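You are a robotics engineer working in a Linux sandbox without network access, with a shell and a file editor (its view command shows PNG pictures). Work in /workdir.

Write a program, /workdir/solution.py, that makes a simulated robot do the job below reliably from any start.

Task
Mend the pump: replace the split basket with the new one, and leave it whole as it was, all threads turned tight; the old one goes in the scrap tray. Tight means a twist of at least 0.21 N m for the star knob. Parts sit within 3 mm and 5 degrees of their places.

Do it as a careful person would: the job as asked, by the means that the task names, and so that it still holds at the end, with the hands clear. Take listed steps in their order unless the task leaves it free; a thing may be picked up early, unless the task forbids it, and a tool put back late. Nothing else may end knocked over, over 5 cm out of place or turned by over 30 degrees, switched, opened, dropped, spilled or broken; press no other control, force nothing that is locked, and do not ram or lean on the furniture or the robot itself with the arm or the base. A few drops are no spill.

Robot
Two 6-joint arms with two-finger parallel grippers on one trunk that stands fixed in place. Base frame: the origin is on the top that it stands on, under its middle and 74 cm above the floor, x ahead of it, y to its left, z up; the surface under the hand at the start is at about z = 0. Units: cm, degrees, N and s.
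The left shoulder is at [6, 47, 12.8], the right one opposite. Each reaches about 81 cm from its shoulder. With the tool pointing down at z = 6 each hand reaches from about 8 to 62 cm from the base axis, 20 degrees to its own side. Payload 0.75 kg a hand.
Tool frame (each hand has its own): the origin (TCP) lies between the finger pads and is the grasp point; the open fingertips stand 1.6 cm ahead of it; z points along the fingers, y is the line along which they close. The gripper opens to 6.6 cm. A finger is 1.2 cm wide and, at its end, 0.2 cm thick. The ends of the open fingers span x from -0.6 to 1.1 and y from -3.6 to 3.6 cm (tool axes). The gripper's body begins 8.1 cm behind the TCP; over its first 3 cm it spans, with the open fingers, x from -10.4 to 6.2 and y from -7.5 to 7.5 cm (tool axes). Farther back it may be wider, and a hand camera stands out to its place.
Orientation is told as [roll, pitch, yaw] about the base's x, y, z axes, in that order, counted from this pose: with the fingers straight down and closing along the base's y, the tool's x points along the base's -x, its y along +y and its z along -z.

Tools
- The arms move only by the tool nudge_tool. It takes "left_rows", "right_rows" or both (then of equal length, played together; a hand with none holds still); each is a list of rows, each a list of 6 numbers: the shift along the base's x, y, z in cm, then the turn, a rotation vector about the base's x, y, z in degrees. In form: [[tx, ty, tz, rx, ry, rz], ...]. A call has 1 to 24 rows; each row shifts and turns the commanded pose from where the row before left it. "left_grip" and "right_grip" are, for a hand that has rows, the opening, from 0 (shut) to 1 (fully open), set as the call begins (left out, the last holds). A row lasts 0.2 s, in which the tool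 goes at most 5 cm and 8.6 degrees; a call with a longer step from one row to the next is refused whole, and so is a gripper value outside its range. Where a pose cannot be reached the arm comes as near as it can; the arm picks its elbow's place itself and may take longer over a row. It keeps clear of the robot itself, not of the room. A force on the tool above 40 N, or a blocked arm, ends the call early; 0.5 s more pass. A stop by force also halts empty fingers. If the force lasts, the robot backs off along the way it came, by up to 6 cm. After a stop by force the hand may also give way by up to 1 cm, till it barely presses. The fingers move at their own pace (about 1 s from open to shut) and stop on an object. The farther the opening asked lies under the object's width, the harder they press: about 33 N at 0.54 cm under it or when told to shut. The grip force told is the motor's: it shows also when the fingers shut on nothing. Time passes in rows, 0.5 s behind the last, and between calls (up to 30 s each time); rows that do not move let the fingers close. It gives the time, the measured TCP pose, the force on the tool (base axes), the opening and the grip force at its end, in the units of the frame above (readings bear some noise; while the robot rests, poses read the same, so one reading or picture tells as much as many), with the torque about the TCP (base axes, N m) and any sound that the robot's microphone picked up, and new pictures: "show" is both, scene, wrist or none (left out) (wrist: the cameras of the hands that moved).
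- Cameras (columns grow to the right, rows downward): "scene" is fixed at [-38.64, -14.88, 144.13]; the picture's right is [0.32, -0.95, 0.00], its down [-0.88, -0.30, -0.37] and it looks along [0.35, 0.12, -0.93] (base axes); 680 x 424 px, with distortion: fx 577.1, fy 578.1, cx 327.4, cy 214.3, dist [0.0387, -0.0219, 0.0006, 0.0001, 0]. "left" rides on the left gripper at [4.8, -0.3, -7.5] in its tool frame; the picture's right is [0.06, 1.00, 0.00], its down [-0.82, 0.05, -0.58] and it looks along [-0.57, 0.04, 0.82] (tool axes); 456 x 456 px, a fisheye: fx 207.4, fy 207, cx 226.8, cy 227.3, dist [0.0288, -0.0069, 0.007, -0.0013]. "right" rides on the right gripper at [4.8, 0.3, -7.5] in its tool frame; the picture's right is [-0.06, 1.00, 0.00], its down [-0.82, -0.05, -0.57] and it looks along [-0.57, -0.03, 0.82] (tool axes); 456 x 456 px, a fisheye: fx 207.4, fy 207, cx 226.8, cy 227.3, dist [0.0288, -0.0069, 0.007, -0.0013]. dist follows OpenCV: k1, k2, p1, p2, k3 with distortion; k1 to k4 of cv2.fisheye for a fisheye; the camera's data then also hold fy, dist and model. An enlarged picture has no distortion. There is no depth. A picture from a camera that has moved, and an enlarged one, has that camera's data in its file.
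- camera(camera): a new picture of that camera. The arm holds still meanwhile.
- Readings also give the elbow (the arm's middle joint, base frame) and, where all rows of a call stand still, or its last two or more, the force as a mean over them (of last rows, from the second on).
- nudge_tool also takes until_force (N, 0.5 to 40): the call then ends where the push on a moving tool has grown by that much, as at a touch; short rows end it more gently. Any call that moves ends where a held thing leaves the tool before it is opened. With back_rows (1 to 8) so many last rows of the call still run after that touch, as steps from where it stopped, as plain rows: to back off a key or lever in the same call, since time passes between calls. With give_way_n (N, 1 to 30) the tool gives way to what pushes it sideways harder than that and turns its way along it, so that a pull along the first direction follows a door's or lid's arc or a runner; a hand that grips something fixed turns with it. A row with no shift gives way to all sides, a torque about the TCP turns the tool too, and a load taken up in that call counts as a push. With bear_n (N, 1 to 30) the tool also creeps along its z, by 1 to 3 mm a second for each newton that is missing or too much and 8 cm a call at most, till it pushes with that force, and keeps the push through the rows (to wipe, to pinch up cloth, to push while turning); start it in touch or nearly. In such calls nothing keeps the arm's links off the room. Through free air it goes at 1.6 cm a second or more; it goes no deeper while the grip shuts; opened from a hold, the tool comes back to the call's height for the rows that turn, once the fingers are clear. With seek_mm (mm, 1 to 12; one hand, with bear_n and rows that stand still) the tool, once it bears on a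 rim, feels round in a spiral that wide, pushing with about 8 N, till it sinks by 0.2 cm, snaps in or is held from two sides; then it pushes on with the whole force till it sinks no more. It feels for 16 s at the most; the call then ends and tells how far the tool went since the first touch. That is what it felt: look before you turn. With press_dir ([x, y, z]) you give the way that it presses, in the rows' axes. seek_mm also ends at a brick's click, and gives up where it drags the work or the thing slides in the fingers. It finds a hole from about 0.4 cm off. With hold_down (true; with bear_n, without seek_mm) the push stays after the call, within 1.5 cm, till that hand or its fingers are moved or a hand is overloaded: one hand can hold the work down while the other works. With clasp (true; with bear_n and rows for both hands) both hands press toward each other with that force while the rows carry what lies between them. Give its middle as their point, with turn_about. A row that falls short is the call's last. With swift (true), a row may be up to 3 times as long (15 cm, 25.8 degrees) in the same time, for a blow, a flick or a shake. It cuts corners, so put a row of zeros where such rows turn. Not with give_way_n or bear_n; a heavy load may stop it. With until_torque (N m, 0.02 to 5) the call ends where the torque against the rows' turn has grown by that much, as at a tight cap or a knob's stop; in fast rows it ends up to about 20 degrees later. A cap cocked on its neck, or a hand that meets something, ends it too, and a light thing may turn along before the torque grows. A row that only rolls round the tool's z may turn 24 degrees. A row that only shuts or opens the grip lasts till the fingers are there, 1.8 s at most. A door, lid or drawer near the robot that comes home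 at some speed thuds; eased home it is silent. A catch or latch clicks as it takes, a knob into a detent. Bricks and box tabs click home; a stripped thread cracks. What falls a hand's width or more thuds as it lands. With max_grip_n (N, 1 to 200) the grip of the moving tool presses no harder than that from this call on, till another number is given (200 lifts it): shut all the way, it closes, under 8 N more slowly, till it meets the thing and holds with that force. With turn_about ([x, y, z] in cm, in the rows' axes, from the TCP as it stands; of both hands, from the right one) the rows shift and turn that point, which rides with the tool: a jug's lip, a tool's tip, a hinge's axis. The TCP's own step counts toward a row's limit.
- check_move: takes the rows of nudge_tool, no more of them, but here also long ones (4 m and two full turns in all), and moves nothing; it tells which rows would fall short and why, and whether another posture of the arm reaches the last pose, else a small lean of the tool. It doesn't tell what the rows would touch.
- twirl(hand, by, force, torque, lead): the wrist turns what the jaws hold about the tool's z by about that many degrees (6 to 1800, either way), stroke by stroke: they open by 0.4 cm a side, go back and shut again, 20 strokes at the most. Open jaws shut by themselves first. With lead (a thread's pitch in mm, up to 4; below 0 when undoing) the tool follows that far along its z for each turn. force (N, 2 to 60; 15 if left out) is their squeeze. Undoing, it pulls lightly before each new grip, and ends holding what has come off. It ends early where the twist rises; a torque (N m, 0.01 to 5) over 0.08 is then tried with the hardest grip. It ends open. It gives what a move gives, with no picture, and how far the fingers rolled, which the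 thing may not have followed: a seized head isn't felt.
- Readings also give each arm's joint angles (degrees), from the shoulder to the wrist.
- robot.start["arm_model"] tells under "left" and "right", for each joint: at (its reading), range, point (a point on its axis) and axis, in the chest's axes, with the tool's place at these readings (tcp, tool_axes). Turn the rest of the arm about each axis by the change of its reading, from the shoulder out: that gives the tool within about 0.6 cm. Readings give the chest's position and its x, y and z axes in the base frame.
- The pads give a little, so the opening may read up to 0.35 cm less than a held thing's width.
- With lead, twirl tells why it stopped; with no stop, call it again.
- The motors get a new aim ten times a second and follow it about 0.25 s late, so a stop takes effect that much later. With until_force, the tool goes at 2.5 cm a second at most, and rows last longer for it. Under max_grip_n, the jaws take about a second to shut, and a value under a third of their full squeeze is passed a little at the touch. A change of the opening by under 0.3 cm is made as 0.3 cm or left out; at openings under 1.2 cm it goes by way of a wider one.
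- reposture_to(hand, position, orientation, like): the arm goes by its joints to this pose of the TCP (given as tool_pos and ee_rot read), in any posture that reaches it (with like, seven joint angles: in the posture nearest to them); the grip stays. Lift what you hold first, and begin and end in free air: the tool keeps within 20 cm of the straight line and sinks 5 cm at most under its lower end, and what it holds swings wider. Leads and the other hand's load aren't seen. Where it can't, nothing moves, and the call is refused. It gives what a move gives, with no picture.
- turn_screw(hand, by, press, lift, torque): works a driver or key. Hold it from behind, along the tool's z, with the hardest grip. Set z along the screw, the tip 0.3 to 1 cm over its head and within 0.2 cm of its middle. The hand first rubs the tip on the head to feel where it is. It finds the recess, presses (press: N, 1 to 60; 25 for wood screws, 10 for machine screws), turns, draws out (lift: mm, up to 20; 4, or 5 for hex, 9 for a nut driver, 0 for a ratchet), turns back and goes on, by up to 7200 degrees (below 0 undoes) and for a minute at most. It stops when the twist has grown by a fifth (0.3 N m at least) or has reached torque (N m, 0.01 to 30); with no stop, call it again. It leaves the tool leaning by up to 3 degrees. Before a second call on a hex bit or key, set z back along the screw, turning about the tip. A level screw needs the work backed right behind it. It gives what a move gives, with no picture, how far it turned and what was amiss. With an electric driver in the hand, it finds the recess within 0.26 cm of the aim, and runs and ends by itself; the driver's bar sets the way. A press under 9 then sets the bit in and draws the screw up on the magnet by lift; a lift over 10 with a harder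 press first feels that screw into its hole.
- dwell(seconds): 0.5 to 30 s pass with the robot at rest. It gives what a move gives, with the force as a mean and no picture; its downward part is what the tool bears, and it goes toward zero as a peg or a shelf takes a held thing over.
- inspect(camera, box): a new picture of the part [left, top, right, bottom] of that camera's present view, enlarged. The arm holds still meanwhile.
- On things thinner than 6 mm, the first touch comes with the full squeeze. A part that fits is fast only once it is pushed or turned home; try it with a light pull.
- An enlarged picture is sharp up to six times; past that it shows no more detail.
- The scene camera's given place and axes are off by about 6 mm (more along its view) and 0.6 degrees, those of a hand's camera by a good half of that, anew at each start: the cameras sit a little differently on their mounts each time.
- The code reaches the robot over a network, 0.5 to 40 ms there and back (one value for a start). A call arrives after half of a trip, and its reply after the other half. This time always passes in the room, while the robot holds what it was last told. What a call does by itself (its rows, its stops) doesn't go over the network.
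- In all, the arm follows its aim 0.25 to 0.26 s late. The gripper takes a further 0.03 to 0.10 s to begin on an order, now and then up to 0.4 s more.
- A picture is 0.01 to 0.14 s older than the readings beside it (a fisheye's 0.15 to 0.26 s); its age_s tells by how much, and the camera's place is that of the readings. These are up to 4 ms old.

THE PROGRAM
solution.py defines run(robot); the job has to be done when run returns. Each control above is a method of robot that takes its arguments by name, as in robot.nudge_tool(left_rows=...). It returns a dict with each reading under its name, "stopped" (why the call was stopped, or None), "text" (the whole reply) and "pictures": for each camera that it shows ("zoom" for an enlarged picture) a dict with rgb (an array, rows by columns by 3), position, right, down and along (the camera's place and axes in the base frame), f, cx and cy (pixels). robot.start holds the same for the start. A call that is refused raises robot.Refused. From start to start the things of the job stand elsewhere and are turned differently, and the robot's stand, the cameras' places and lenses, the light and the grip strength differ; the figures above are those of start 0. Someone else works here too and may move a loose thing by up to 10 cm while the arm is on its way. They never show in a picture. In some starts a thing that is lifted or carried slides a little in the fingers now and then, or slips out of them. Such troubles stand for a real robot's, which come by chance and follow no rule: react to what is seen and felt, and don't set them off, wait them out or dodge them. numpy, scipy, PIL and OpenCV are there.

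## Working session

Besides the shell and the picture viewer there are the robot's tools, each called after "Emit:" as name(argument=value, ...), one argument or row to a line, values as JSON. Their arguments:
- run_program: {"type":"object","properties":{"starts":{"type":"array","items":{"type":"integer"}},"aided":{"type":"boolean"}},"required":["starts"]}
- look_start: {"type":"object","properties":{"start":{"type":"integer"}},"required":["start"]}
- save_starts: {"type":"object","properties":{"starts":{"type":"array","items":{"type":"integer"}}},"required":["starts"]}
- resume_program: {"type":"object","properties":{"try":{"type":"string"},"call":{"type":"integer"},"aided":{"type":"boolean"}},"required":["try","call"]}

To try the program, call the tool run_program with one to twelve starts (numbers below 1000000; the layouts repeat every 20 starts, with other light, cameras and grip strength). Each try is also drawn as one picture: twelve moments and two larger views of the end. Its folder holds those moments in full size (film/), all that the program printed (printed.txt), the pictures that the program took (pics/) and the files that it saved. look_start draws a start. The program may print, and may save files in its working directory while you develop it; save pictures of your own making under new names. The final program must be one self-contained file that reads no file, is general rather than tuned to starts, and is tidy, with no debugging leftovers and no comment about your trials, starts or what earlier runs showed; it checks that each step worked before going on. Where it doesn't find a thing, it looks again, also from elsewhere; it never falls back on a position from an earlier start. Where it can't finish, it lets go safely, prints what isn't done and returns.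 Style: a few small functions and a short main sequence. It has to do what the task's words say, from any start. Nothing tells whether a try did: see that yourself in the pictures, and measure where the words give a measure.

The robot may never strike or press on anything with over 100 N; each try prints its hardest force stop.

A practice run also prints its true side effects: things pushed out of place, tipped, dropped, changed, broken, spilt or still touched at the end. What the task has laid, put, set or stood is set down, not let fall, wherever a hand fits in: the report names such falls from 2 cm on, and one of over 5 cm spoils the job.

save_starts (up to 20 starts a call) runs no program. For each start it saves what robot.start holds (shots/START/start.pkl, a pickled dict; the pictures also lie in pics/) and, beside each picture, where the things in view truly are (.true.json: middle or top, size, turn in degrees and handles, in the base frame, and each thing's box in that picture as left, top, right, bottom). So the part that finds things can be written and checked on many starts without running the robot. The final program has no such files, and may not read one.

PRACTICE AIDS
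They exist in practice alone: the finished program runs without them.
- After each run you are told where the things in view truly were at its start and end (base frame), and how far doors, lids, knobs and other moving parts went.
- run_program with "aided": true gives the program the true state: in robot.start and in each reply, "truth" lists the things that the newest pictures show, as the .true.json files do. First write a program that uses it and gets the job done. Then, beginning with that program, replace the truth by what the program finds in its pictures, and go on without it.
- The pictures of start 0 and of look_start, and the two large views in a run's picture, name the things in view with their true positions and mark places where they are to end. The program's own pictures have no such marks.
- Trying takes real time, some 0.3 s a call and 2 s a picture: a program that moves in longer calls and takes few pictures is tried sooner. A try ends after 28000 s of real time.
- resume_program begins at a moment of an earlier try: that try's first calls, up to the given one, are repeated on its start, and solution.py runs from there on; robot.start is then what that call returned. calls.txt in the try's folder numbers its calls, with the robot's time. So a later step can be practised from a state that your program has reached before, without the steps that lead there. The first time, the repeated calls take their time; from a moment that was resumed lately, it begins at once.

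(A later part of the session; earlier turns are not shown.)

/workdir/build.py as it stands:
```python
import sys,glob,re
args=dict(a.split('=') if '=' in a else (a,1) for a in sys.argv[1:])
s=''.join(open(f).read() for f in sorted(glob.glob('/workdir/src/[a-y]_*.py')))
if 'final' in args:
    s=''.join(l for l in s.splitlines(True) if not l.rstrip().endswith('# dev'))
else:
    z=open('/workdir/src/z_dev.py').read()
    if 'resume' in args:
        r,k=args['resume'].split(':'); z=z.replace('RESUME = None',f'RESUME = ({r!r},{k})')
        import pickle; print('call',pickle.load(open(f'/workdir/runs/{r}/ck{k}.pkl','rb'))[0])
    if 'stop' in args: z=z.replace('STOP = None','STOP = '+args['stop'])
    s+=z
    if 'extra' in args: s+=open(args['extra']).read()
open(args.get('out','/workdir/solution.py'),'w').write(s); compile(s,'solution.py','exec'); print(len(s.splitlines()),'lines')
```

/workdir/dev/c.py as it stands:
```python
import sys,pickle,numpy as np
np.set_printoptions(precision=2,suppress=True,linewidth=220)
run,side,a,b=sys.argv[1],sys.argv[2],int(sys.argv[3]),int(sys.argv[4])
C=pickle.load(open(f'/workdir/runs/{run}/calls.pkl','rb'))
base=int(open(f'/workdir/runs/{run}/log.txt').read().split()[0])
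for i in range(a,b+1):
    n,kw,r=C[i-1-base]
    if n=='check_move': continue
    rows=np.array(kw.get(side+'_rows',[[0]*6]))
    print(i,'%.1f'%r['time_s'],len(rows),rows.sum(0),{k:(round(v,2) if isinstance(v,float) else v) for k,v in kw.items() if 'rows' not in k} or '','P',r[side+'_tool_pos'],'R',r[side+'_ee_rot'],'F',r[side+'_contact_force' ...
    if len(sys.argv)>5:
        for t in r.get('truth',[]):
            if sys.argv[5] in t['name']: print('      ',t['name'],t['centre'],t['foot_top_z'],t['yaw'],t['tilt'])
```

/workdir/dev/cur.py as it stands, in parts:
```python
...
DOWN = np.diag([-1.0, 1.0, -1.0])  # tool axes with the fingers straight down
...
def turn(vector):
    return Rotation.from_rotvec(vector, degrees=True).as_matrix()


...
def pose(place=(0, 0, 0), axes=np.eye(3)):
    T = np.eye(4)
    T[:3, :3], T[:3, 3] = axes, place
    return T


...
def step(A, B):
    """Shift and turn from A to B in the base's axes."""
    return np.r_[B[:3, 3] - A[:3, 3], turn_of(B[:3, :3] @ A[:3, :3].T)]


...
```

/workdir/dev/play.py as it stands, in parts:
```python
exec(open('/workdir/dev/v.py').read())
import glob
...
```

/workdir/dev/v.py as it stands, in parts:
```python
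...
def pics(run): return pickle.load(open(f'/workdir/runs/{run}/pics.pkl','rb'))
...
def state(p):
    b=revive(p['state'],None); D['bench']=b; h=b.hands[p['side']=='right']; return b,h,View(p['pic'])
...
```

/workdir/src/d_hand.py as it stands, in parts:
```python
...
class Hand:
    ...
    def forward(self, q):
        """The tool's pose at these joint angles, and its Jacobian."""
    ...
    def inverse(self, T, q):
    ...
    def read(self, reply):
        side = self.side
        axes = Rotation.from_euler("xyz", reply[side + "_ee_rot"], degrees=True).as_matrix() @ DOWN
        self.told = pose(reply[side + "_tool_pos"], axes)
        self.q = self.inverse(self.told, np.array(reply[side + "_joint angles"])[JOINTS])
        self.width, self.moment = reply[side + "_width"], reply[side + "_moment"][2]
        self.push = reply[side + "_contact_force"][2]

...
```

```bash
cd /workdir; python3 dev/v.py 4 2 140,60,340,290 025_start2:56,56r 025_start7:56,56r 025_start16:55,55r 025_start13:54,54r; sed -n '/STEP 8/,$p' runs/025_start16/log.txt | grep -v "roll\|close_on\|settle\|shift" | cut -c1-170 | head -70;
```

```text
 518 650.5 === STEP 8 fit the right star knob
 518 650.5 transfer right right star knob
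 521 655.6   take right right star knob
 521 655.6     approach right right star knob (-0.00 0.00 3.80 y0 t0.0)
 522 655.6       handy -> (25.64 -42.83 -0.09 y1 t0.0) 
 525 659.2       measure right right star knob -> (25.61 -42.80 -0.14 y1 t0.1) 0.86 pic52 d [-0.03  0.03 -0.05 -0.02 -0.07 -0.07]
 528 662.1        TRUE star knob [25.5, -43.3, 1.8] foot 0.0 yaw -91.0 tilt 1
 531 665.7     measure right right star knob -> (25.90 -42.74 20.96 y-0 t0.6) 0.69 pic53 d [ 0.08 -0.01  0.16 -0.02 -0.38 -0.11]
 531 665.7     see_load -> True off [-0.05 -0.01 -0.16  0.02 -0.38  0.11]
 531 665.7        TRUE star knob [25.8, -43.2, 22.8] foot 21.0 yaw -91.0 tilt 1
 531 665.7   install right
 531 665.7     lower_into_seat right
 532 665.7       handy -> (20.59 -7.35 13.30 y-179 t0.0) 
 536 673.7       see_pump -> True q0.66 pic54 tool (0.17 -6.64 21.65 y-180 t0.6)
 536 673.7       measure right right star knob -> (20.71 -7.13 18.04 y-179 t0.2) 0.67 pic54 d [ 0.01 -0.01  0.02 -0.09 -0.42  0.01]
 536 673.7       see_load -> True off [-0.04 -0.01 -0.18  0.11 -0.79  0.1 ]
 536 673.7          TRUE star knob [21.2, -7.7, 19.9] foot 18.1 yaw 90.0 tilt 0
 538 675.8       see_pump -> True q0.63 pic55 tool (0.04 -6.91 18.60 y-180 t0.5)
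 538 675.8       measure right right star knob -> (20.55 -7.41 14.96 y-179 t0.5) 0.60 pic55 d [ 0.02  0.   -0.03  0.05 -0.25  0.  ]
 538 675.8       see_load -> False off [-0.04 -0.01 -0.18  0.11 -0.79  0.1 ]
 538 675.8          TRUE star knob [21.1, -7.9, 16.8] foot 15.0 yaw 90.0 tilt 1
 538 675.8       FAILED lower_into_seat the right star knob cannot be made out in the fingers
 538 675.8     FAILED install the right star knob cannot be made out in the fingers
 539 677.0   install right
 539 677.0     lower_into_seat right
 540 677.0       handy -> (20.59 -7.30 13.30 y-179 t0.0) 
 542 678.5       see_pump -> True q0.68 pic56 tool (0.08 -6.74 21.71 y-180 t0.7)
 542 678.5       measure right right star knob -> (20.62 -7.24 18.09 y-179 t0.1) 0.66 pic56 d [-0.    0.01 -0.    0.    0.1  -0.03]
 542 678.5       see_load -> True off [-0.04 -0.   -0.18  0.1  -0.7   0.13]
 542 678.5          TRUE star knob [21.2, -7.7, 19.9] foot 18.1 yaw 90.0 tilt 0
 545 681.2       see_pump -> False q0.59 pic57 tool (-0.03 -6.86 18.65 y-180 t0.7)
 545 681.2       see_pump -> False q0.59 pic57 tool (-0.03 -6.86 18.65 y-180 t0.7)
 545 681.2       FAILED lower_into_seat the pump is not where it was
 545 681.2     FAILED install the pump is not where it was
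 546 682.8   install right
 546 682.8     lower_into_seat right
 547 682.8       handy -> (20.58 -7.31 13.30 y-179 t0.0) 
 549 684.5       see_pump -> True q0.67 pic58 tool (0.09 -6.83 21.43 y180 t0.6)
 549 684.5       measure right right star knob -> (20.61 -7.34 17.80 y-179 t0.4) 0.64 pic58 d [ 0.01 -0.   -0.01  0.06 -0.1  -0.2 ]
 549 684.5       see_load -> True off [-0.04 -0.01 -0.17  0.04 -0.79  0.33]
 549 684.5          TRUE star knob [21.2, -7.8, 19.6] foot 17.8 yaw 90.0 tilt 1
 553 687.8       see_pump -> False q0.59 pic59 tool (0.12 -6.80 18.67 y-180 t1.0)
 553 687.8       see_pump -> True q0.60 pic59 tool (0.15 -6.83 18.64 y-180 t1.0)
 553 687.8       measure right right star knob -> (20.64 -7.29 14.99 y-179 t0.4) 0.65 pic59 d [ 0.04 -0.   -0.02 -0.03 -0.5  -0.03]
 553 687.8       see_load -> True off [-0.05 -0.01 -0.15  0.07 -1.3   0.36]
 553 687.8          TRUE star knob [21.2, -7.8, 16.9] foot 15.0 yaw 90.0 tilt 0
 557 691.5       sink -> -0.08 e [-0.09 -0.04 -0.08 -0.02  0.1  -0.09] F [-2.7, -2.3, 4.5]
 557 691.5          TRUE star knob [21.0, -7.8, 15.7] foot 13.9 yaw 90.0 tilt 0
 558 692.6     let_go ->  
 558 692.6     screw_on right right star knob
 563 696.6          TRUE star knob [21.0, -7.8, 15.7] foot 13.9 yaw 91.0 tilt 0
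 569 705.5          TRUE star knob [21.0, -7.8, 15.7] foot 13.9 yaw -88.0 tilt 0
 575 713.2          TRUE star knob [21.0, -7.8, 15.6] foot 13.8 yaw 93.0 tilt 0
 581 722.1          TRUE star knob [21.0, -7.8, 15.6] foot 13.7 yaw -86.0 tilt 0
 586 730.3          TRUE star knob [21.0, -7.8, 15.5] foot 13.7 yaw 95.0 tilt 0
 591 738.5          TRUE star knob [21.0, -7.8, 15.5] foot 13.6 yaw -83.0 tilt 0
 597 746.9          TRUE star knob [21.0, -7.8, 15.4] foot 13.6 yaw 98.0 tilt 0
 602 755.2          TRUE star knob [21.0, -7.8, 15.4] foot 13.6 yaw -80.0 tilt 0
 608 763.9          TRUE star knob [21.0, -7.8, 15.3] foot 13.5 yaw 101.0 tilt 0
 613 770.7          TRUE star knob [21.0, -7.8, 15.3] foot 13.5 yaw -78.0 tilt 0
 618 782.6          TRUE star knob [21.0, -7.8, 15.2] foot 13.4 yaw 105.0 tilt 0
 623 795.4          TRUE star knob [21.0, -7.8, 15.2] foot 13.4 yaw -73.0 tilt 0
 628 807.0          TRUE star knob [21.0, -7.8, 15.1] foot 13.3 yaw 108.0 tilt 0
 629 808.8       !! stopped stopped in row 4 (right hand): the torque grew by the amount asked; the commanded pose is now the measured one
 632 811.7     check_seat right right star knob
 633 812.4       see_pump -> False q0.59 pic60 tool (0.10 -6.81 21.96 y172 t0.5)
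 633 812.4       see_pump -> False q0.59 pic60 tool (0.10 -6.81 21.96 y172 t0.5)
 633 812.4       FAILED check_seat the pump is not where it was
 633 812.4     FAILED install the pump is not where it was
 635 815.0   take right right star knob
```

View /workdir/pics/m.png

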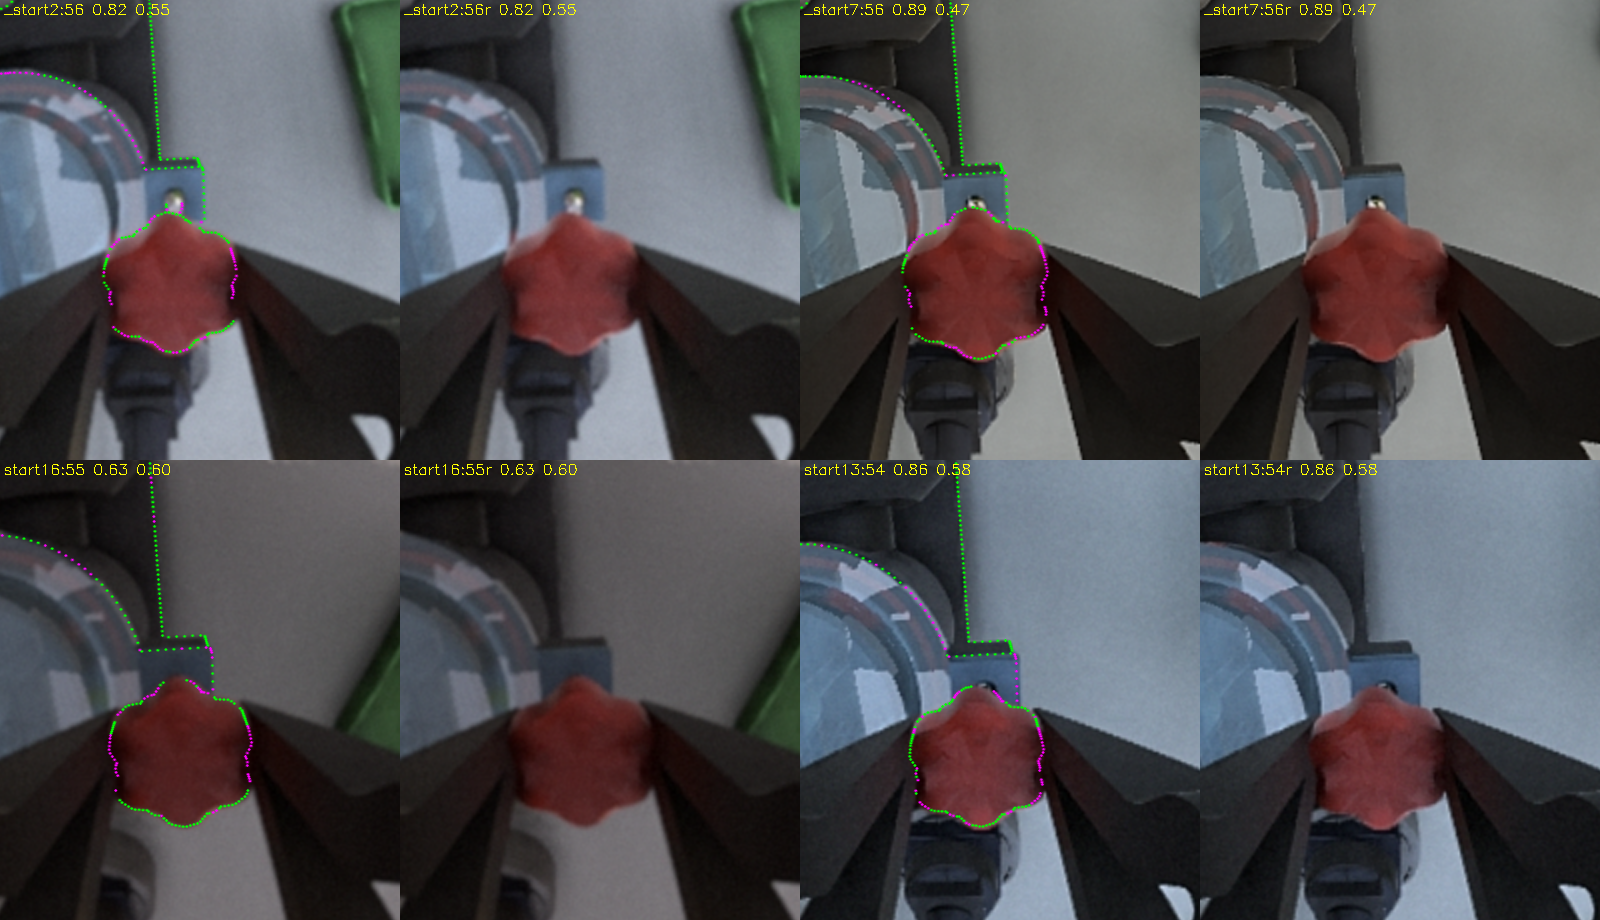

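```bash
cd /workdir; python3 dev/c.py 025_start15 right 538 548 "star" | grep -v "16.0, 10.8" | cut -c1-170; sed -n '/STEP 8/,$p' runs/025_start15/log.txt | cut -c1-170 | head -32; grep -B4 -A3 "does not stand" runs/025_start9/log.txt | head -9| cut -c1-170; grep -A14 "STEP 6" runs/025_start2/log.txt | cut -c1-170; python3 dev/v.py 3 1 - 025_start16:57,60 025_start15:53r,54
```

```text
538 652.5 1 [0 0 0 0 0 0]  P [24.05, -37.08, 31.83] R [2.7, 0.0, 0.9] F [0.3, -0.7, 0.6] M [0.0, -0.01, -0.03] w 3.84 
       star knob [27.7, -20.5, 1.8] [0.0, 3.6] -28.0 0
539 655.5 1 [0 0 0 0 0 0]  P [24.05, -37.08, 31.83] R [2.7, 0.0, 0.9] F [0.2, 1.1, -0.5] M [0.03, 0.07, 0.01] w 3.84 
       star knob [27.7, -20.5, 1.8] [0.0, 3.6] -28.0 0
540 656.2 1 [0 0 0 0 0 0]  P [24.05, -37.08, 31.83] R [2.7, 0.0, 0.9] F [0.1, -0.5, -0.1] M [0.0, 0.02, -0.01] w 3.84 
       star knob [27.7, -20.5, 1.8] [0.0, 3.6] -28.0 0
542 658.9 11 [ 3.31 17.65 -7.87  0.37 -1.   59.3 ] {'right_grip': 0.76} P [27.19, -19.79, 23.59] R [2.8, -0.4, 59.6] F [-3.4, -6.5, -3.9] M [-0.1, -0.03, -0.08] w 5.06 
       star knob [27.7, -20.5, 1.8] [0.0, 3.6] -28.0 0
543 660.6 6 [  0.15  -0.62 -14.21   0.31  -1.05  -1.49] {'right_grip': 0.76} P [27.3, -20.14, 10.12] R [2.1, -1.8, 58.8] F [-0.5, 0.6, 2.8] M [-0.03, 0.07, 0.05] w 5.06 
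       star knob [27.7, -20.5, 1.8] [0.0, 3.6] -28.0 0
544 661.3 1 [0. 0. 0. 0. 0. 0.] {'show': 'wrist'} P [27.39, -20.15, 9.99] R [2.0, -1.9, 58.9] F [1.1, 1.0, 2.6] M [0.0, 0.13, -0.05] w 5.06 
       star knob [27.7, -20.5, 1.8] [0.0, 3.6] -28.0 0
545 662.3 2 [-0.18  0.31 -4.11 -0.02  0.04  0.19]  P [27.47, -20.0, 5.95] R [1.8, -1.9, 58.8] F [1.1, 0.2, 3.1] M [-0.08, 0.01, 0.06] w 5.06 
       star knob [20.5, -20.2, 2.2] [0.0, 4.5] 172.0 162
546 663.0 1 [-0.08  0.02 -2.26 -0.06  0.05 -0.05]  P [27.29, -20.02, 3.79] R [1.8, -1.9, 58.7] F [1.4, 0.6, 2.9] M [-0.1, -0.03, 0.06] w 5.06 
       star knob [20.1, -20.2, 1.8] [0.0, 3.6] 174.0 180
547 663.8 1 [ 0.54  0.22  0.17  0.42 -0.35 -0.31]  P [27.26, -19.93, 3.41] R [2.1, -1.6, 58.7] F [-4.9, -4.4, 0.2] M [-0.14, 0.03, -0.02] w 5.06 
       star knob [20.1, -20.2, 1.8] [0.0, 3.6] 174.0 180
548 664.5 1 [ 0.2  -0.02  0.65  0.39 -0.77  0.12]  P [27.4, -19.93, 3.48] R [1.9, -1.6, 58.9] F [-0.1, 1.4, -2.8] M [-0.02, 0.09, -0.09] w 5.06 
       star knob [20.1, -20.2, 1.8] [0.0, 3.6] 174.0 180
 537 651.0 === STEP 8 fit the right star knob
 537 651.0 transfer right right star knob
 540 656.2   take right right star knob
 540 656.2     approach right right star knob (-0.00 0.00 3.80 y0 t0.0)
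 541 656.2       handy -> (27.75 -20.70 -0.12 y60 t0.0) 
 544 661.3       measure right right star knob -> (27.74 -20.68 -0.13 y60 t0.1) 0.88 pic54 d [ 0.01  0.03 -0.01 -0.01 -0.05  0.68]
 545 662.3     settle ->  e [ 0.11 -0.05  0.07 -0.01 -0.14 -0.11]
 548 664.5     settle ->  e [ 0.01  0.05 -0.21 -0.14  0.2   0.15]
 549 665.8     FAILED close_on the fingers did not close on the right star knob
 549 665.8     FAILED take the fingers did not close on the right star knob
 551 669.2   take right right star knob
 551 669.2     approach right right star knob (-0.00 0.00 3.80 y0 t0.0)
 552 669.2       handy -> (27.74 -20.68 -0.13 y60 t0.0) 
 554 671.6       measure right right star knob -> (27.74 -20.68 -0.13 y60 t0.0) 0.00 pic55 d [ 0. -0.  0.  0.  0.  0.]
 554 671.6       find right star knob
 558 677.7         measure right right star knob -> (19.83 -20.50 -0.21 y25 t0.2) 0.89 pic56 d [ 0.35  0.14 -0.21  0.05 -0.16 -4.92]
 558 677.7         measure right right star knob -> (19.81 -20.56 -0.10 y72 t0.1) 0.72 pic56 d [ 0.32 -0.06 -0.1  -0.11 -0.   11.46]
 558 677.7          TRUE star knob [20.1, -20.2, 1.8] foot 0.0 yaw 174.0 tilt 180
 559 677.7       handy -> (19.83 -20.50 -0.21 y25 t0.0) 
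 562 682.1       measure right right star knob -> (19.82 -20.56 -0.26 y21 t0.1) 0.37 pic57 d [-0.04 -0.05 -0.05  0.1   0.   -4.48]
 562 682.1       find right star knob
 566 686.8         measure right right star knob -> (19.78 -20.56 -0.02 y3 t0.0) 0.60 pic58 d [ 0.16  0.26 -0.02  0.02  0.04  7.36]
 566 686.8         measure right right star knob -> (19.81 -20.46 -0.16 y26 t0.1) 0.76 pic58 d [ 0.33  0.22 -0.16 -0.02 -0.15  0.25]
 567 686.8       handy -> (19.81 -20.46 -0.16 y26 t0.0) 
 570 691.3       measure right right star knob -> (19.82 -20.54 -0.17 y21 t0.1) 0.40 pic59 d [-0.03 -0.08 -0.01  0.1   0.02 -5.16]
 570 691.3       find right star knob
 574 695.8         measure right right star knob -> (19.80 -20.54 -0.07 y8 t0.0) 0.58 pic60 d [ 0.18  0.27 -0.07  0.01 -0.02 12.65]
 574 695.8         measure right right star knob -> (19.83 -20.47 -0.19 y28 t0.2) 0.81 pic60 d [ 0.35  0.2  -0.19 -0.06 -0.15  2.52]
 575 695.8       handy -> (19.83 -20.47 -0.19 y28 t0.0) 
 578 700.7       measure right right star knob -> (19.86 -20.56 -0.23 y23 t0.1) 0.36 pic61 d [-0.01 -0.09 -0.05  0.1   0.02 -5.69]
 578 700.7       find right star knob
 582 705.6         measure right right star knob -> (19.81 -20.52 -0.10 y13 t0.1) 0.69 pic62 d [ 0.2   0.29 -0.1  -0.04 -0.04 14.36]
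 297 375.9     let_go ->  
 297 375.9        TRUE star knob [37.3, 26.7, 1.8] foot 0.0 yaw -156.0 tilt 0
 298 376.9     shift -> 4.23 
 299 377.6     measure left right star knob -> (36.53 26.32 0.57 y-28 t0.6) 0.29 pic23 d [-0.05  0.02  0.01 -0.06 -0.01  2.1 ]
 299 377.6     FAILED stand the right star knob does not stand where it was put
 301 380.4   take left right star knob
 301 380.4     approach left right star knob (-0.00 0.00 3.80 y0 t0.0)
 302 380.4       handy -> (36.56 26.28 0.56 y-30 t0.6) 
 369 454.1 === STEP 6 fit the lid
 369 454.1 transfer left lid
 369 454.1   take left lid
 369 454.1     approach left lid (-0.00 0.00 5.35 y0 t0.0)
 370 454.1       handy -> (-3.21 21.88 0.04 y-120 t0.0) 
 374 460.5       measure left lid -> (-3.32 21.95 0.06 y-120 t0.0) 0.03 pic41 d [-0.01 -0.13  0.02 -0.01 -0.   -0.12]
 374 460.5       find lid
 381 471.9         measure left lid -> (-8.47 25.49 -0.05 y150 t0.1) 0.51 pic43 d [ 0.01  0.13 -0.05 -0.09  0.1   0.01]
 381 471.9         measure left lid -> (-8.48 25.50 -0.08 y-179 t0.1) 0.51 pic43 d [ 0.08  0.1  -0.08 -0.01  0.11  0.34]
 381 471.9         measure left lid -> (-8.48 25.50 -0.06 y-152 t0.1) 0.50 pic43 d [ 0.12  0.05 -0.06  0.02  0.12 -1.89]
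 381 471.9         measure left lid -> (-8.47 25.49 -0.04 y-118 t0.2) 0.99 pic43 d [ 0.13 -0.01 -0.04  0.03  0.24  1.59]
 381 471.9         measure left lid -> (-8.47 25.50 -0.07 y-106 t0.1) 0.71 pic43 d [  0.1   -0.07  -0.07   0.11   0.06 -16.28]
 381 471.9         measure left lid -> (-8.47 25.49 -0.06 y-60 t0.1) 0.50 pic43 d [ 0.06 -0.12 -0.06  0.13 -0.02 -0.63]
 381 471.9          TRUE strainer lid [-9.2, 25.7, 2.6] foot 0.0 yaw 152.0 tilt 0
 382 471.9       handy -> (-8.47 25.49 -0.04 y-118 t0.0) 
```

View /workdir/pics/m.png

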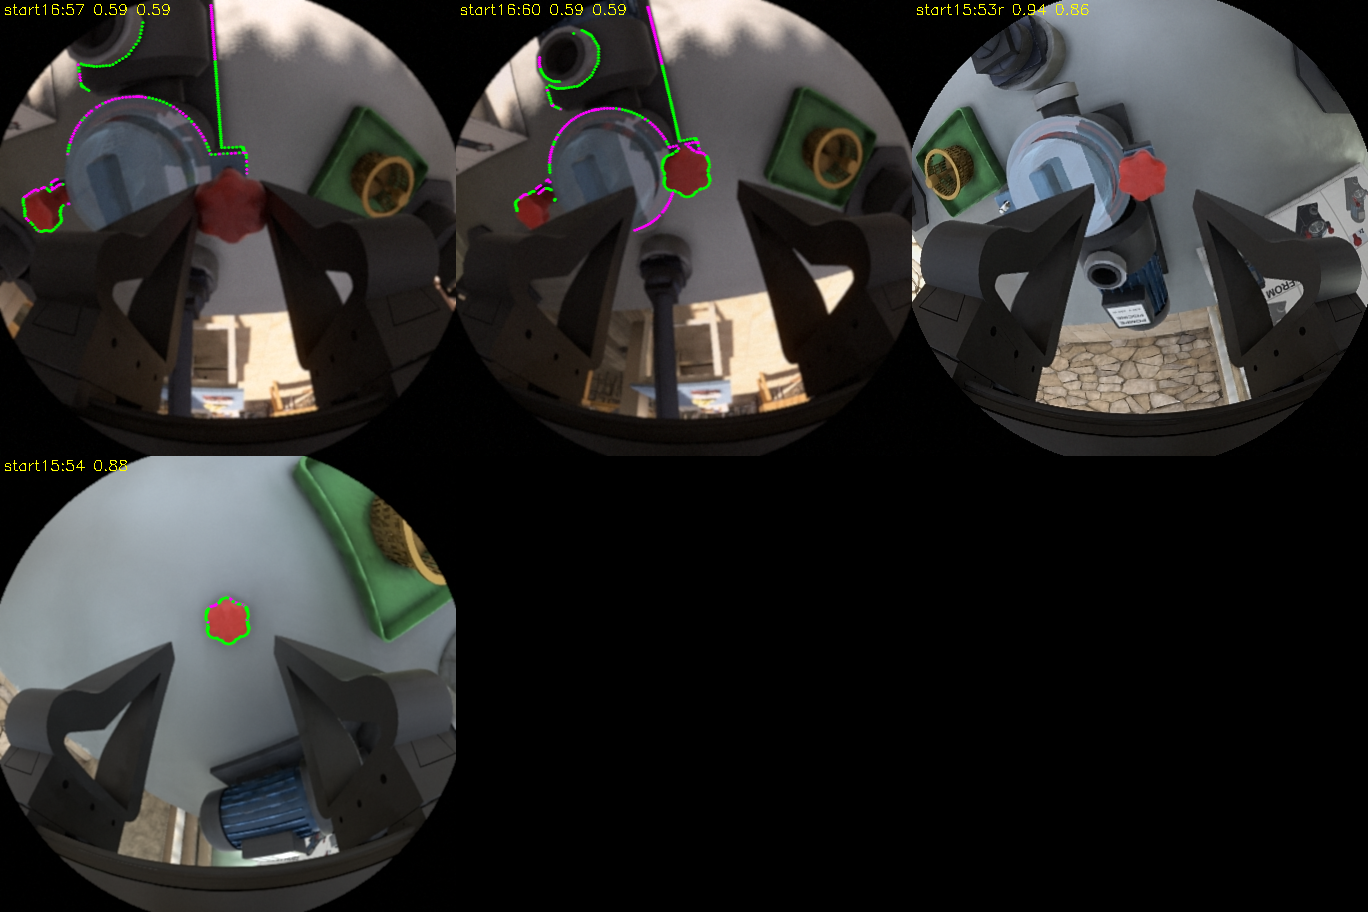

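```bash
cd /workdir; python3 - <<'E'
exec(open('/workdir/dev/v.py').read())
P=pics('025_start15'); b,h,v=state(P[54]); h=b.hands[0]; h.error[:]=0
for r in (16,22,28,36):
  print('radial',r)
  for lean in (35,55):
    line=[]
    for d in range(0,360,45):   # direction in which the body lies, 0 = away from the shoulder
        u=np.array([np.cos(np.radians(d-60)),np.sin(np.radians(d-60)),0]); p=np.array([6,47,2.5])+r*np.array([.5,-.866,0])
        R=turn(np.cross([0,0,1],u)*lean)@turn([0,0,-60])@DOWN
        T=pose(p,R); q0=h.inverse(pose(p,turn([0,0,-60])@DOWN),h.q); q=h.inverse(T,q0); e=norm(step(h.forward(q)[0],T))
        line.append('%d:%s%s'%(d,q[1:].round().astype(int).tolist(),'X' if e>.1 else ''))
    print('  ',lean,' '.join(line[:5]).replace(', ',','))
E
python3 dev/v.py 2 2 130,60,330,260 025_start9:23,23r
```

```text
radial 16
   35 0:[5,136,0,74,0] 45:[2,140,16,71,-28] 90:[-7,151,32,62,-58] 135:[-25,167,48,50,-82] 180:[-53,177,0,21,0]
   55 0:[20,127,0,89,0] 45:[17,132,18,84,-34] 90:[9,147,37,73,-73] 135:[-2,168,58,62,-120] 180:[-89,-171,2,25,-2]
radial 22
   35 0:[13,123,0,79,0] 45:[10,128,17,74,-25] 90:[1,141,36,61,-52] 135:[-14,158,57,41,-77] 180:[-27,168,0,4,0]
   55 0:[27,113,0,95,0] 45:[24,119,21,89,-30] 90:[14,137,43,74,-67] 135:[1,161,76,58,-115] 180:[-12,-180,0,-43,0]
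radial 28
   35 0:[22,109,0,84,0] 45:[18,115,18,78,-22] 90:[9,130,37,62,-46] 135:[-4,148,60,37,-72] 180:[-13,157,0,0,0]
   55 0:[35,97,0,103,0] 45:[31,105,23,95,-26] 90:[20,126,47,76,-61] 135:[6,152,85,54,-109] 180:[-3,169,0,-41,0]
radial 36
   35 0:[34,87,0,94,0] 45:[30,95,19,86,-17] 90:[19,113,37,65,-39] 135:[7,133,58,36,-63] 180:[1,142,0,2,0]
   55 0:[48,72,0,116,0] 45:[42,83,26,104,-19] 90:[28,110,50,78,-52] 135:[14,138,88,51,-100] 180:[6,153,0,-34,0]
```

View /workdir/pics/m.png

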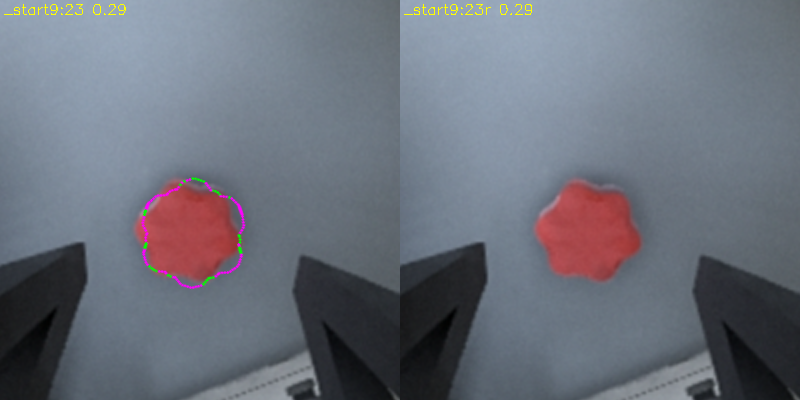

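```bash
cd /workdir && wc -l src/*.py && cat src/a_poses.py src/b_shapes.py
```

```text
   88 src/a_poses.py
  111 src/b_shapes.py
  139 src/c_vision.py
  203 src/d_hand.py
  177 src/e_bench.py
  264 src/f_job.py
  102 src/z_dev.py
 1084 total
"""Replace the strainer basket of a pool pump.

Each hand first calibrates itself on the pump by matching a model's outlines in its camera.
Knobs and lid are then taken off and parked, the baskets are swapped, and the pump is closed again.
Units are cm, degrees, N and N m; poses are 4 x 4 matrices.
"""
from contextlib import suppress
from dataclasses import dataclass
from itertools import permutations

import cv2
import numpy as np
from numpy.linalg import inv, norm
from scipy.spatial import ConvexHull
from scipy.spatial.transform import Rotation


class Failed(Exception):
    """A step did not work."""


# ---------------------------------------------------------------- poses

DOWN = np.diag([-1.0, 1.0, -1.0])  # tool axes with the fingers straight down
STILL = [0.0] * 6


def turn(vector):
    return Rotation.from_rotvec(vector, degrees=True).as_matrix()


def turn_of(matrix):
    return Rotation.from_matrix(matrix).as_rotvec(degrees=True)


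def pose(place=(0, 0, 0), axes=np.eye(3)):
    T = np.eye(4)
    T[:3, :3], T[:3, 3] = axes, place
    return T


def level(x, y, z=0.0, yaw=0.0):
    return pose((x, y, z), turn([0, 0, yaw]))


def spun(T, yaw):
    return T @ level(0, 0, 0, yaw)


def raised(T, height):
    return level(0, 0, height) @ T


def twist(six):
    return pose(six[:3], turn(six[3:]))


def gap(A, B):
    """Shift and turn from A to B in A's own axes."""
    D = inv(A) @ B
    return np.r_[D[:3, 3], turn_of(D[:3, :3])]


def step(A, B):
    """Shift and turn from A to B in the base's axes."""
    return np.r_[B[:3, 3] - A[:3, 3], turn_of(B[:3, :3] @ A[:3, :3].T)]


def apply(T, points):
    return np.asarray(points) @ T[:3, :3].T + T[:3, 3]


def wrap(angle, period=360):
    return (angle + period / 2) % period - period / 2


def yaw_of(T):
    return np.degrees(np.arctan2(-T[0, 1], T[1, 1]))


def tilt_of(T):
    return np.degrees(np.arccos(np.clip(T[2, 2], -1, 1)))


def slopes(f, n, h=1e-3):
    """Jacobian at zero of a function of n numbers."""
    f0 = f(np.zeros(n))
    return np.array([(f(e) - f0) / h for e in np.eye(n) * h]).T


# ---------------------------------------------------------------- shapes

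TABLE, DARK, GREY, WHITE, RED, GREEN, BLUE, TAN, HIDDEN = range(9)
COLOURS = {RED: (1, -0.5, -0.5), TAN: (1, 0, -1), GREEN: (-0.5, 1, -0.5), BLUE: (-1, 0, 1)}
PAIRS = {(BLUE, DARK): (0, 0, 1), (RED, TABLE): (0.5, -0.75, -0.75), (RED, BLUE): (0.5, -0.75, -0.75)}


def contrast(outer, inner):
    """Colour weights whose sum rises from a patch of one shade to one of another."""
    for shade, weights in COLOURS.items():
        if shade in (outer, inner):
            weights = PAIRS.get((shade, outer + inner - shade), weights)
            return np.array(weights) * (int(outer == shade) - int(inner == shade))
    if HIDDEN in (outer, inner):
        return np.zeros(3)
    light = {DARK: 0, TABLE: 1, GREY: 1, WHITE: 2}
    return np.ones(3) * np.sign(light[outer] - light[inner]) / 3


CONTRAST = np.array([[contrast(a, b) for b in range(9)] for a in range(9)])


class Solid:
    """A convex piece of a thing; only sharp ones have their outline matched."""

    def __init__(self, shade, points, sharp=True):
        self.shade, self.points, self.sharp = shade, np.array(points, float), sharp
        hull = ConvexHull(self.points)
        self.facets = hull.equations
        self.planes = np.unique(hull.equations.round(6), axis=0)
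        f, k = np.divmod(np.arange(3 * len(self.facets)), 3)
        self.sides = np.c_[f, hull.neighbors[f, k]]
        self.ends = np.c_[hull.simplices[f, (k + 1) % 3], hull.simplices[f, (k + 2) % 3]]

    def outline(self, eye, spacing):
        """Points on the outline as seen from eye, and the outline's direction there."""
        front = self.facets[:, :3] @ eye + self.facets[:, 3] > 0
        a, b = self.points[self.ends[front[self.sides[:, 0]] & ~front[self.sides[:, 1]]].T]
        counts = np.ceil(norm(b - a, axis=1) / spacing).astype(int)
        share = np.concatenate([(np.arange(n) + 0.5) / n for n in counts] + [[]])
        along = np.repeat(b - a, counts, axis=0)
        return np.repeat(a, counts, axis=0) + along * share[:, None], along

    def hit(self, eye, rays):
        slope = rays @ self.planes[:, :3].T + 1e-12
        t = -(self.planes[:, :3] @ eye + self.planes[:, 3]) / slope
        enter, leave = np.where(slope < 0, t, 0).max(1), np.where(slope > 0, t, np.inf).min(1)
        return np.where(enter < leave, enter, np.inf)

    def distance(self, points):
        return (points @ self.planes[:, :3].T + self.planes[:, 3]).max(-1)


def box(shade, xs, ys, zs, sharp=True):
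    return Solid(shade, [(x, y, z) for x in xs for y in ys for z in zs], sharp)


def drum(shade, radii, heights, at=(0, 0), axis="z", n=32, phase=0, sharp=True):
    a = np.arange(n) * 2 * np.pi / n + np.radians(phase)
    points = np.concatenate([np.c_[at[0] + r * np.cos(a), at[1] + r * np.sin(a), np.full(n, h)]
                             for r, h in zip(np.broadcast_to(radii, len(heights)), heights)])
    return Solid(shade, points if axis == "z" else points[:, [2, 0, 1]], sharp)


def shifted(solids, T):
    return [Solid(s.shade, apply(T, s.points), s.sharp) for s in solids]


def hidden(solids):
    return [Solid(HIDDEN, s.points) for s in solids]


def basket(shade):
    return [drum(shade, 4.48, (4.8, 5)), drum(GREY, 3.75, (4.8, 5.02)), drum(HIDDEN, (3.1, 3.8), (0, 4.8)),
            drum(shade, 0.85, (6.4, 8), n=16)]


def fingers(width):
    tip = [(x, y, z) for z, xs, ys in ((1.6, (-0.14, 0.86), (0, 0.14)), (-3, (-1.75, 1.8), (0.44, 2.13)))
           for x in xs for y in ys]
    root = [(x, y, z) for z, xs, ys in ((-1.7, (-1.3, 1.7), (0.2, 1.8)), (-2.5, (-1.7, 2.3), (0.2, 2.6)),
                                        (-8, (-3.3, 2.6), (0.2, 4.2))) for x in xs for y in ys]
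    return [Solid(shade, (np.array(points) + [0, width / 2, 0]) * [1, side, 1])
            for shade, points in ((DARK, tip), (HIDDEN, root)) for side in (1, -1)
            ] + [box(HIDDEN, (-10, 2), (-8, 8), (-11, -7.6))]


# The pump's origin is on the table under the strainer pot; its x points to the motor.
STUD_Y, STUD_TOP = 6.8, 14.45
PUMP = [box(DARK, (-4.95, 26.95), (-5.95, 5.95), (0, 1.1)),
        drum(DARK, 5.2, (1, 12)), drum(DARK, 5.8, (11.2, 12.5)), box(DARK, (-1.05, 1.05), (-7.95, 7.95), (10.5, 12.5)),
        drum(RED, 5.36, (12.4, 12.52), n=48), drum(DARK, 5.01, (12.4, 12.54), n=48),
        *[drum(WHITE, 0.3, (12.5, STUD_TOP), (0, y), n=12) for y in (STUD_Y, -STUD_Y)],
        drum(DARK, 1.9, (-8.8, -4), (0, 7.45), "x"), drum(GREY, 2.41, (-8.55, -7.2), (0, 7.45), "x", 12),
        drum(DARK, (4.4, 5.66, 5.66), (6.9, 8.2, 13.4), (0, 6.8), "x"),
        drum(DARK, 5, (4, 25), (0, 6.8), "x", sharp=False), drum(DARK, (5.3, 5.3, 4.35), (23.5, 28.65, 29.7), (0, 6.8), "x"),
        box(DARK, (16.5, 23.8), (-3, 3), (10, 13.95), False), box(WHITE, (17.38, 23.04), (-2.42, 2.42), (13.95, 13.96)),
        drum(DARK, 1.9, (11, 14.55), (10.53, 0)), drum(GREY, 2.41, (12.95, 14.38), (10.53, 0), n=12)]
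LID = [drum(BLUE, 5.8, (0.7, 1.47), n=48), drum(BLUE, 4.4, (0, 3.6), sharp=False),
       box(BLUE, (-2.6, 2.6), (-0.65, 0.65), (3.6, 5.2), False),
       *[box(BLUE, (-1.08, 1.08), (5.6 * side, 8 * side), (0.7, 1.47)) for side in (1, -1)],
       *[drum(DARK, 0.39, (1.45, 1.48), (0, y), n=16) for y in (STUD_Y, -STUD_Y)]]
KNOB = [drum(RED, 0.81, (0, 2.32), n=16), drum(RED, (1.45, 1.45, 1.25), (2.32, 3.4, 3.6), n=12),
        *[drum(RED, (0.59, 0.59, 0.39), (2.32, 3.4, 3.6), turn([0, 0, a])[:2, 0] * 1.08, n=10, phase=a)
          for a in range(0, 360, 60)]]
TRAY = [box(GREEN, (-8.45, 8.45), (-7.45, 7.45), (0, 2.8))]
ROBOT = [drum(DARK, (6, 5, 2), (0, 12, 30)), *[drum(DARK, (11.5, 11.5, 7), (0, 4, 18), (6, y)) for y in (47, -47)]]
GRIPPER = np.array([(x, y, -8.1) for x in np.linspace(-10.4, 6.2, 8) for y in np.linspace(-7.5, 7.5, 7)]
                   + [(x, side * (2.8 - z / 2), z) for x in (-1, 1) for side in (1, -1) for z in (1, -1, -3, -5, -7)])
```

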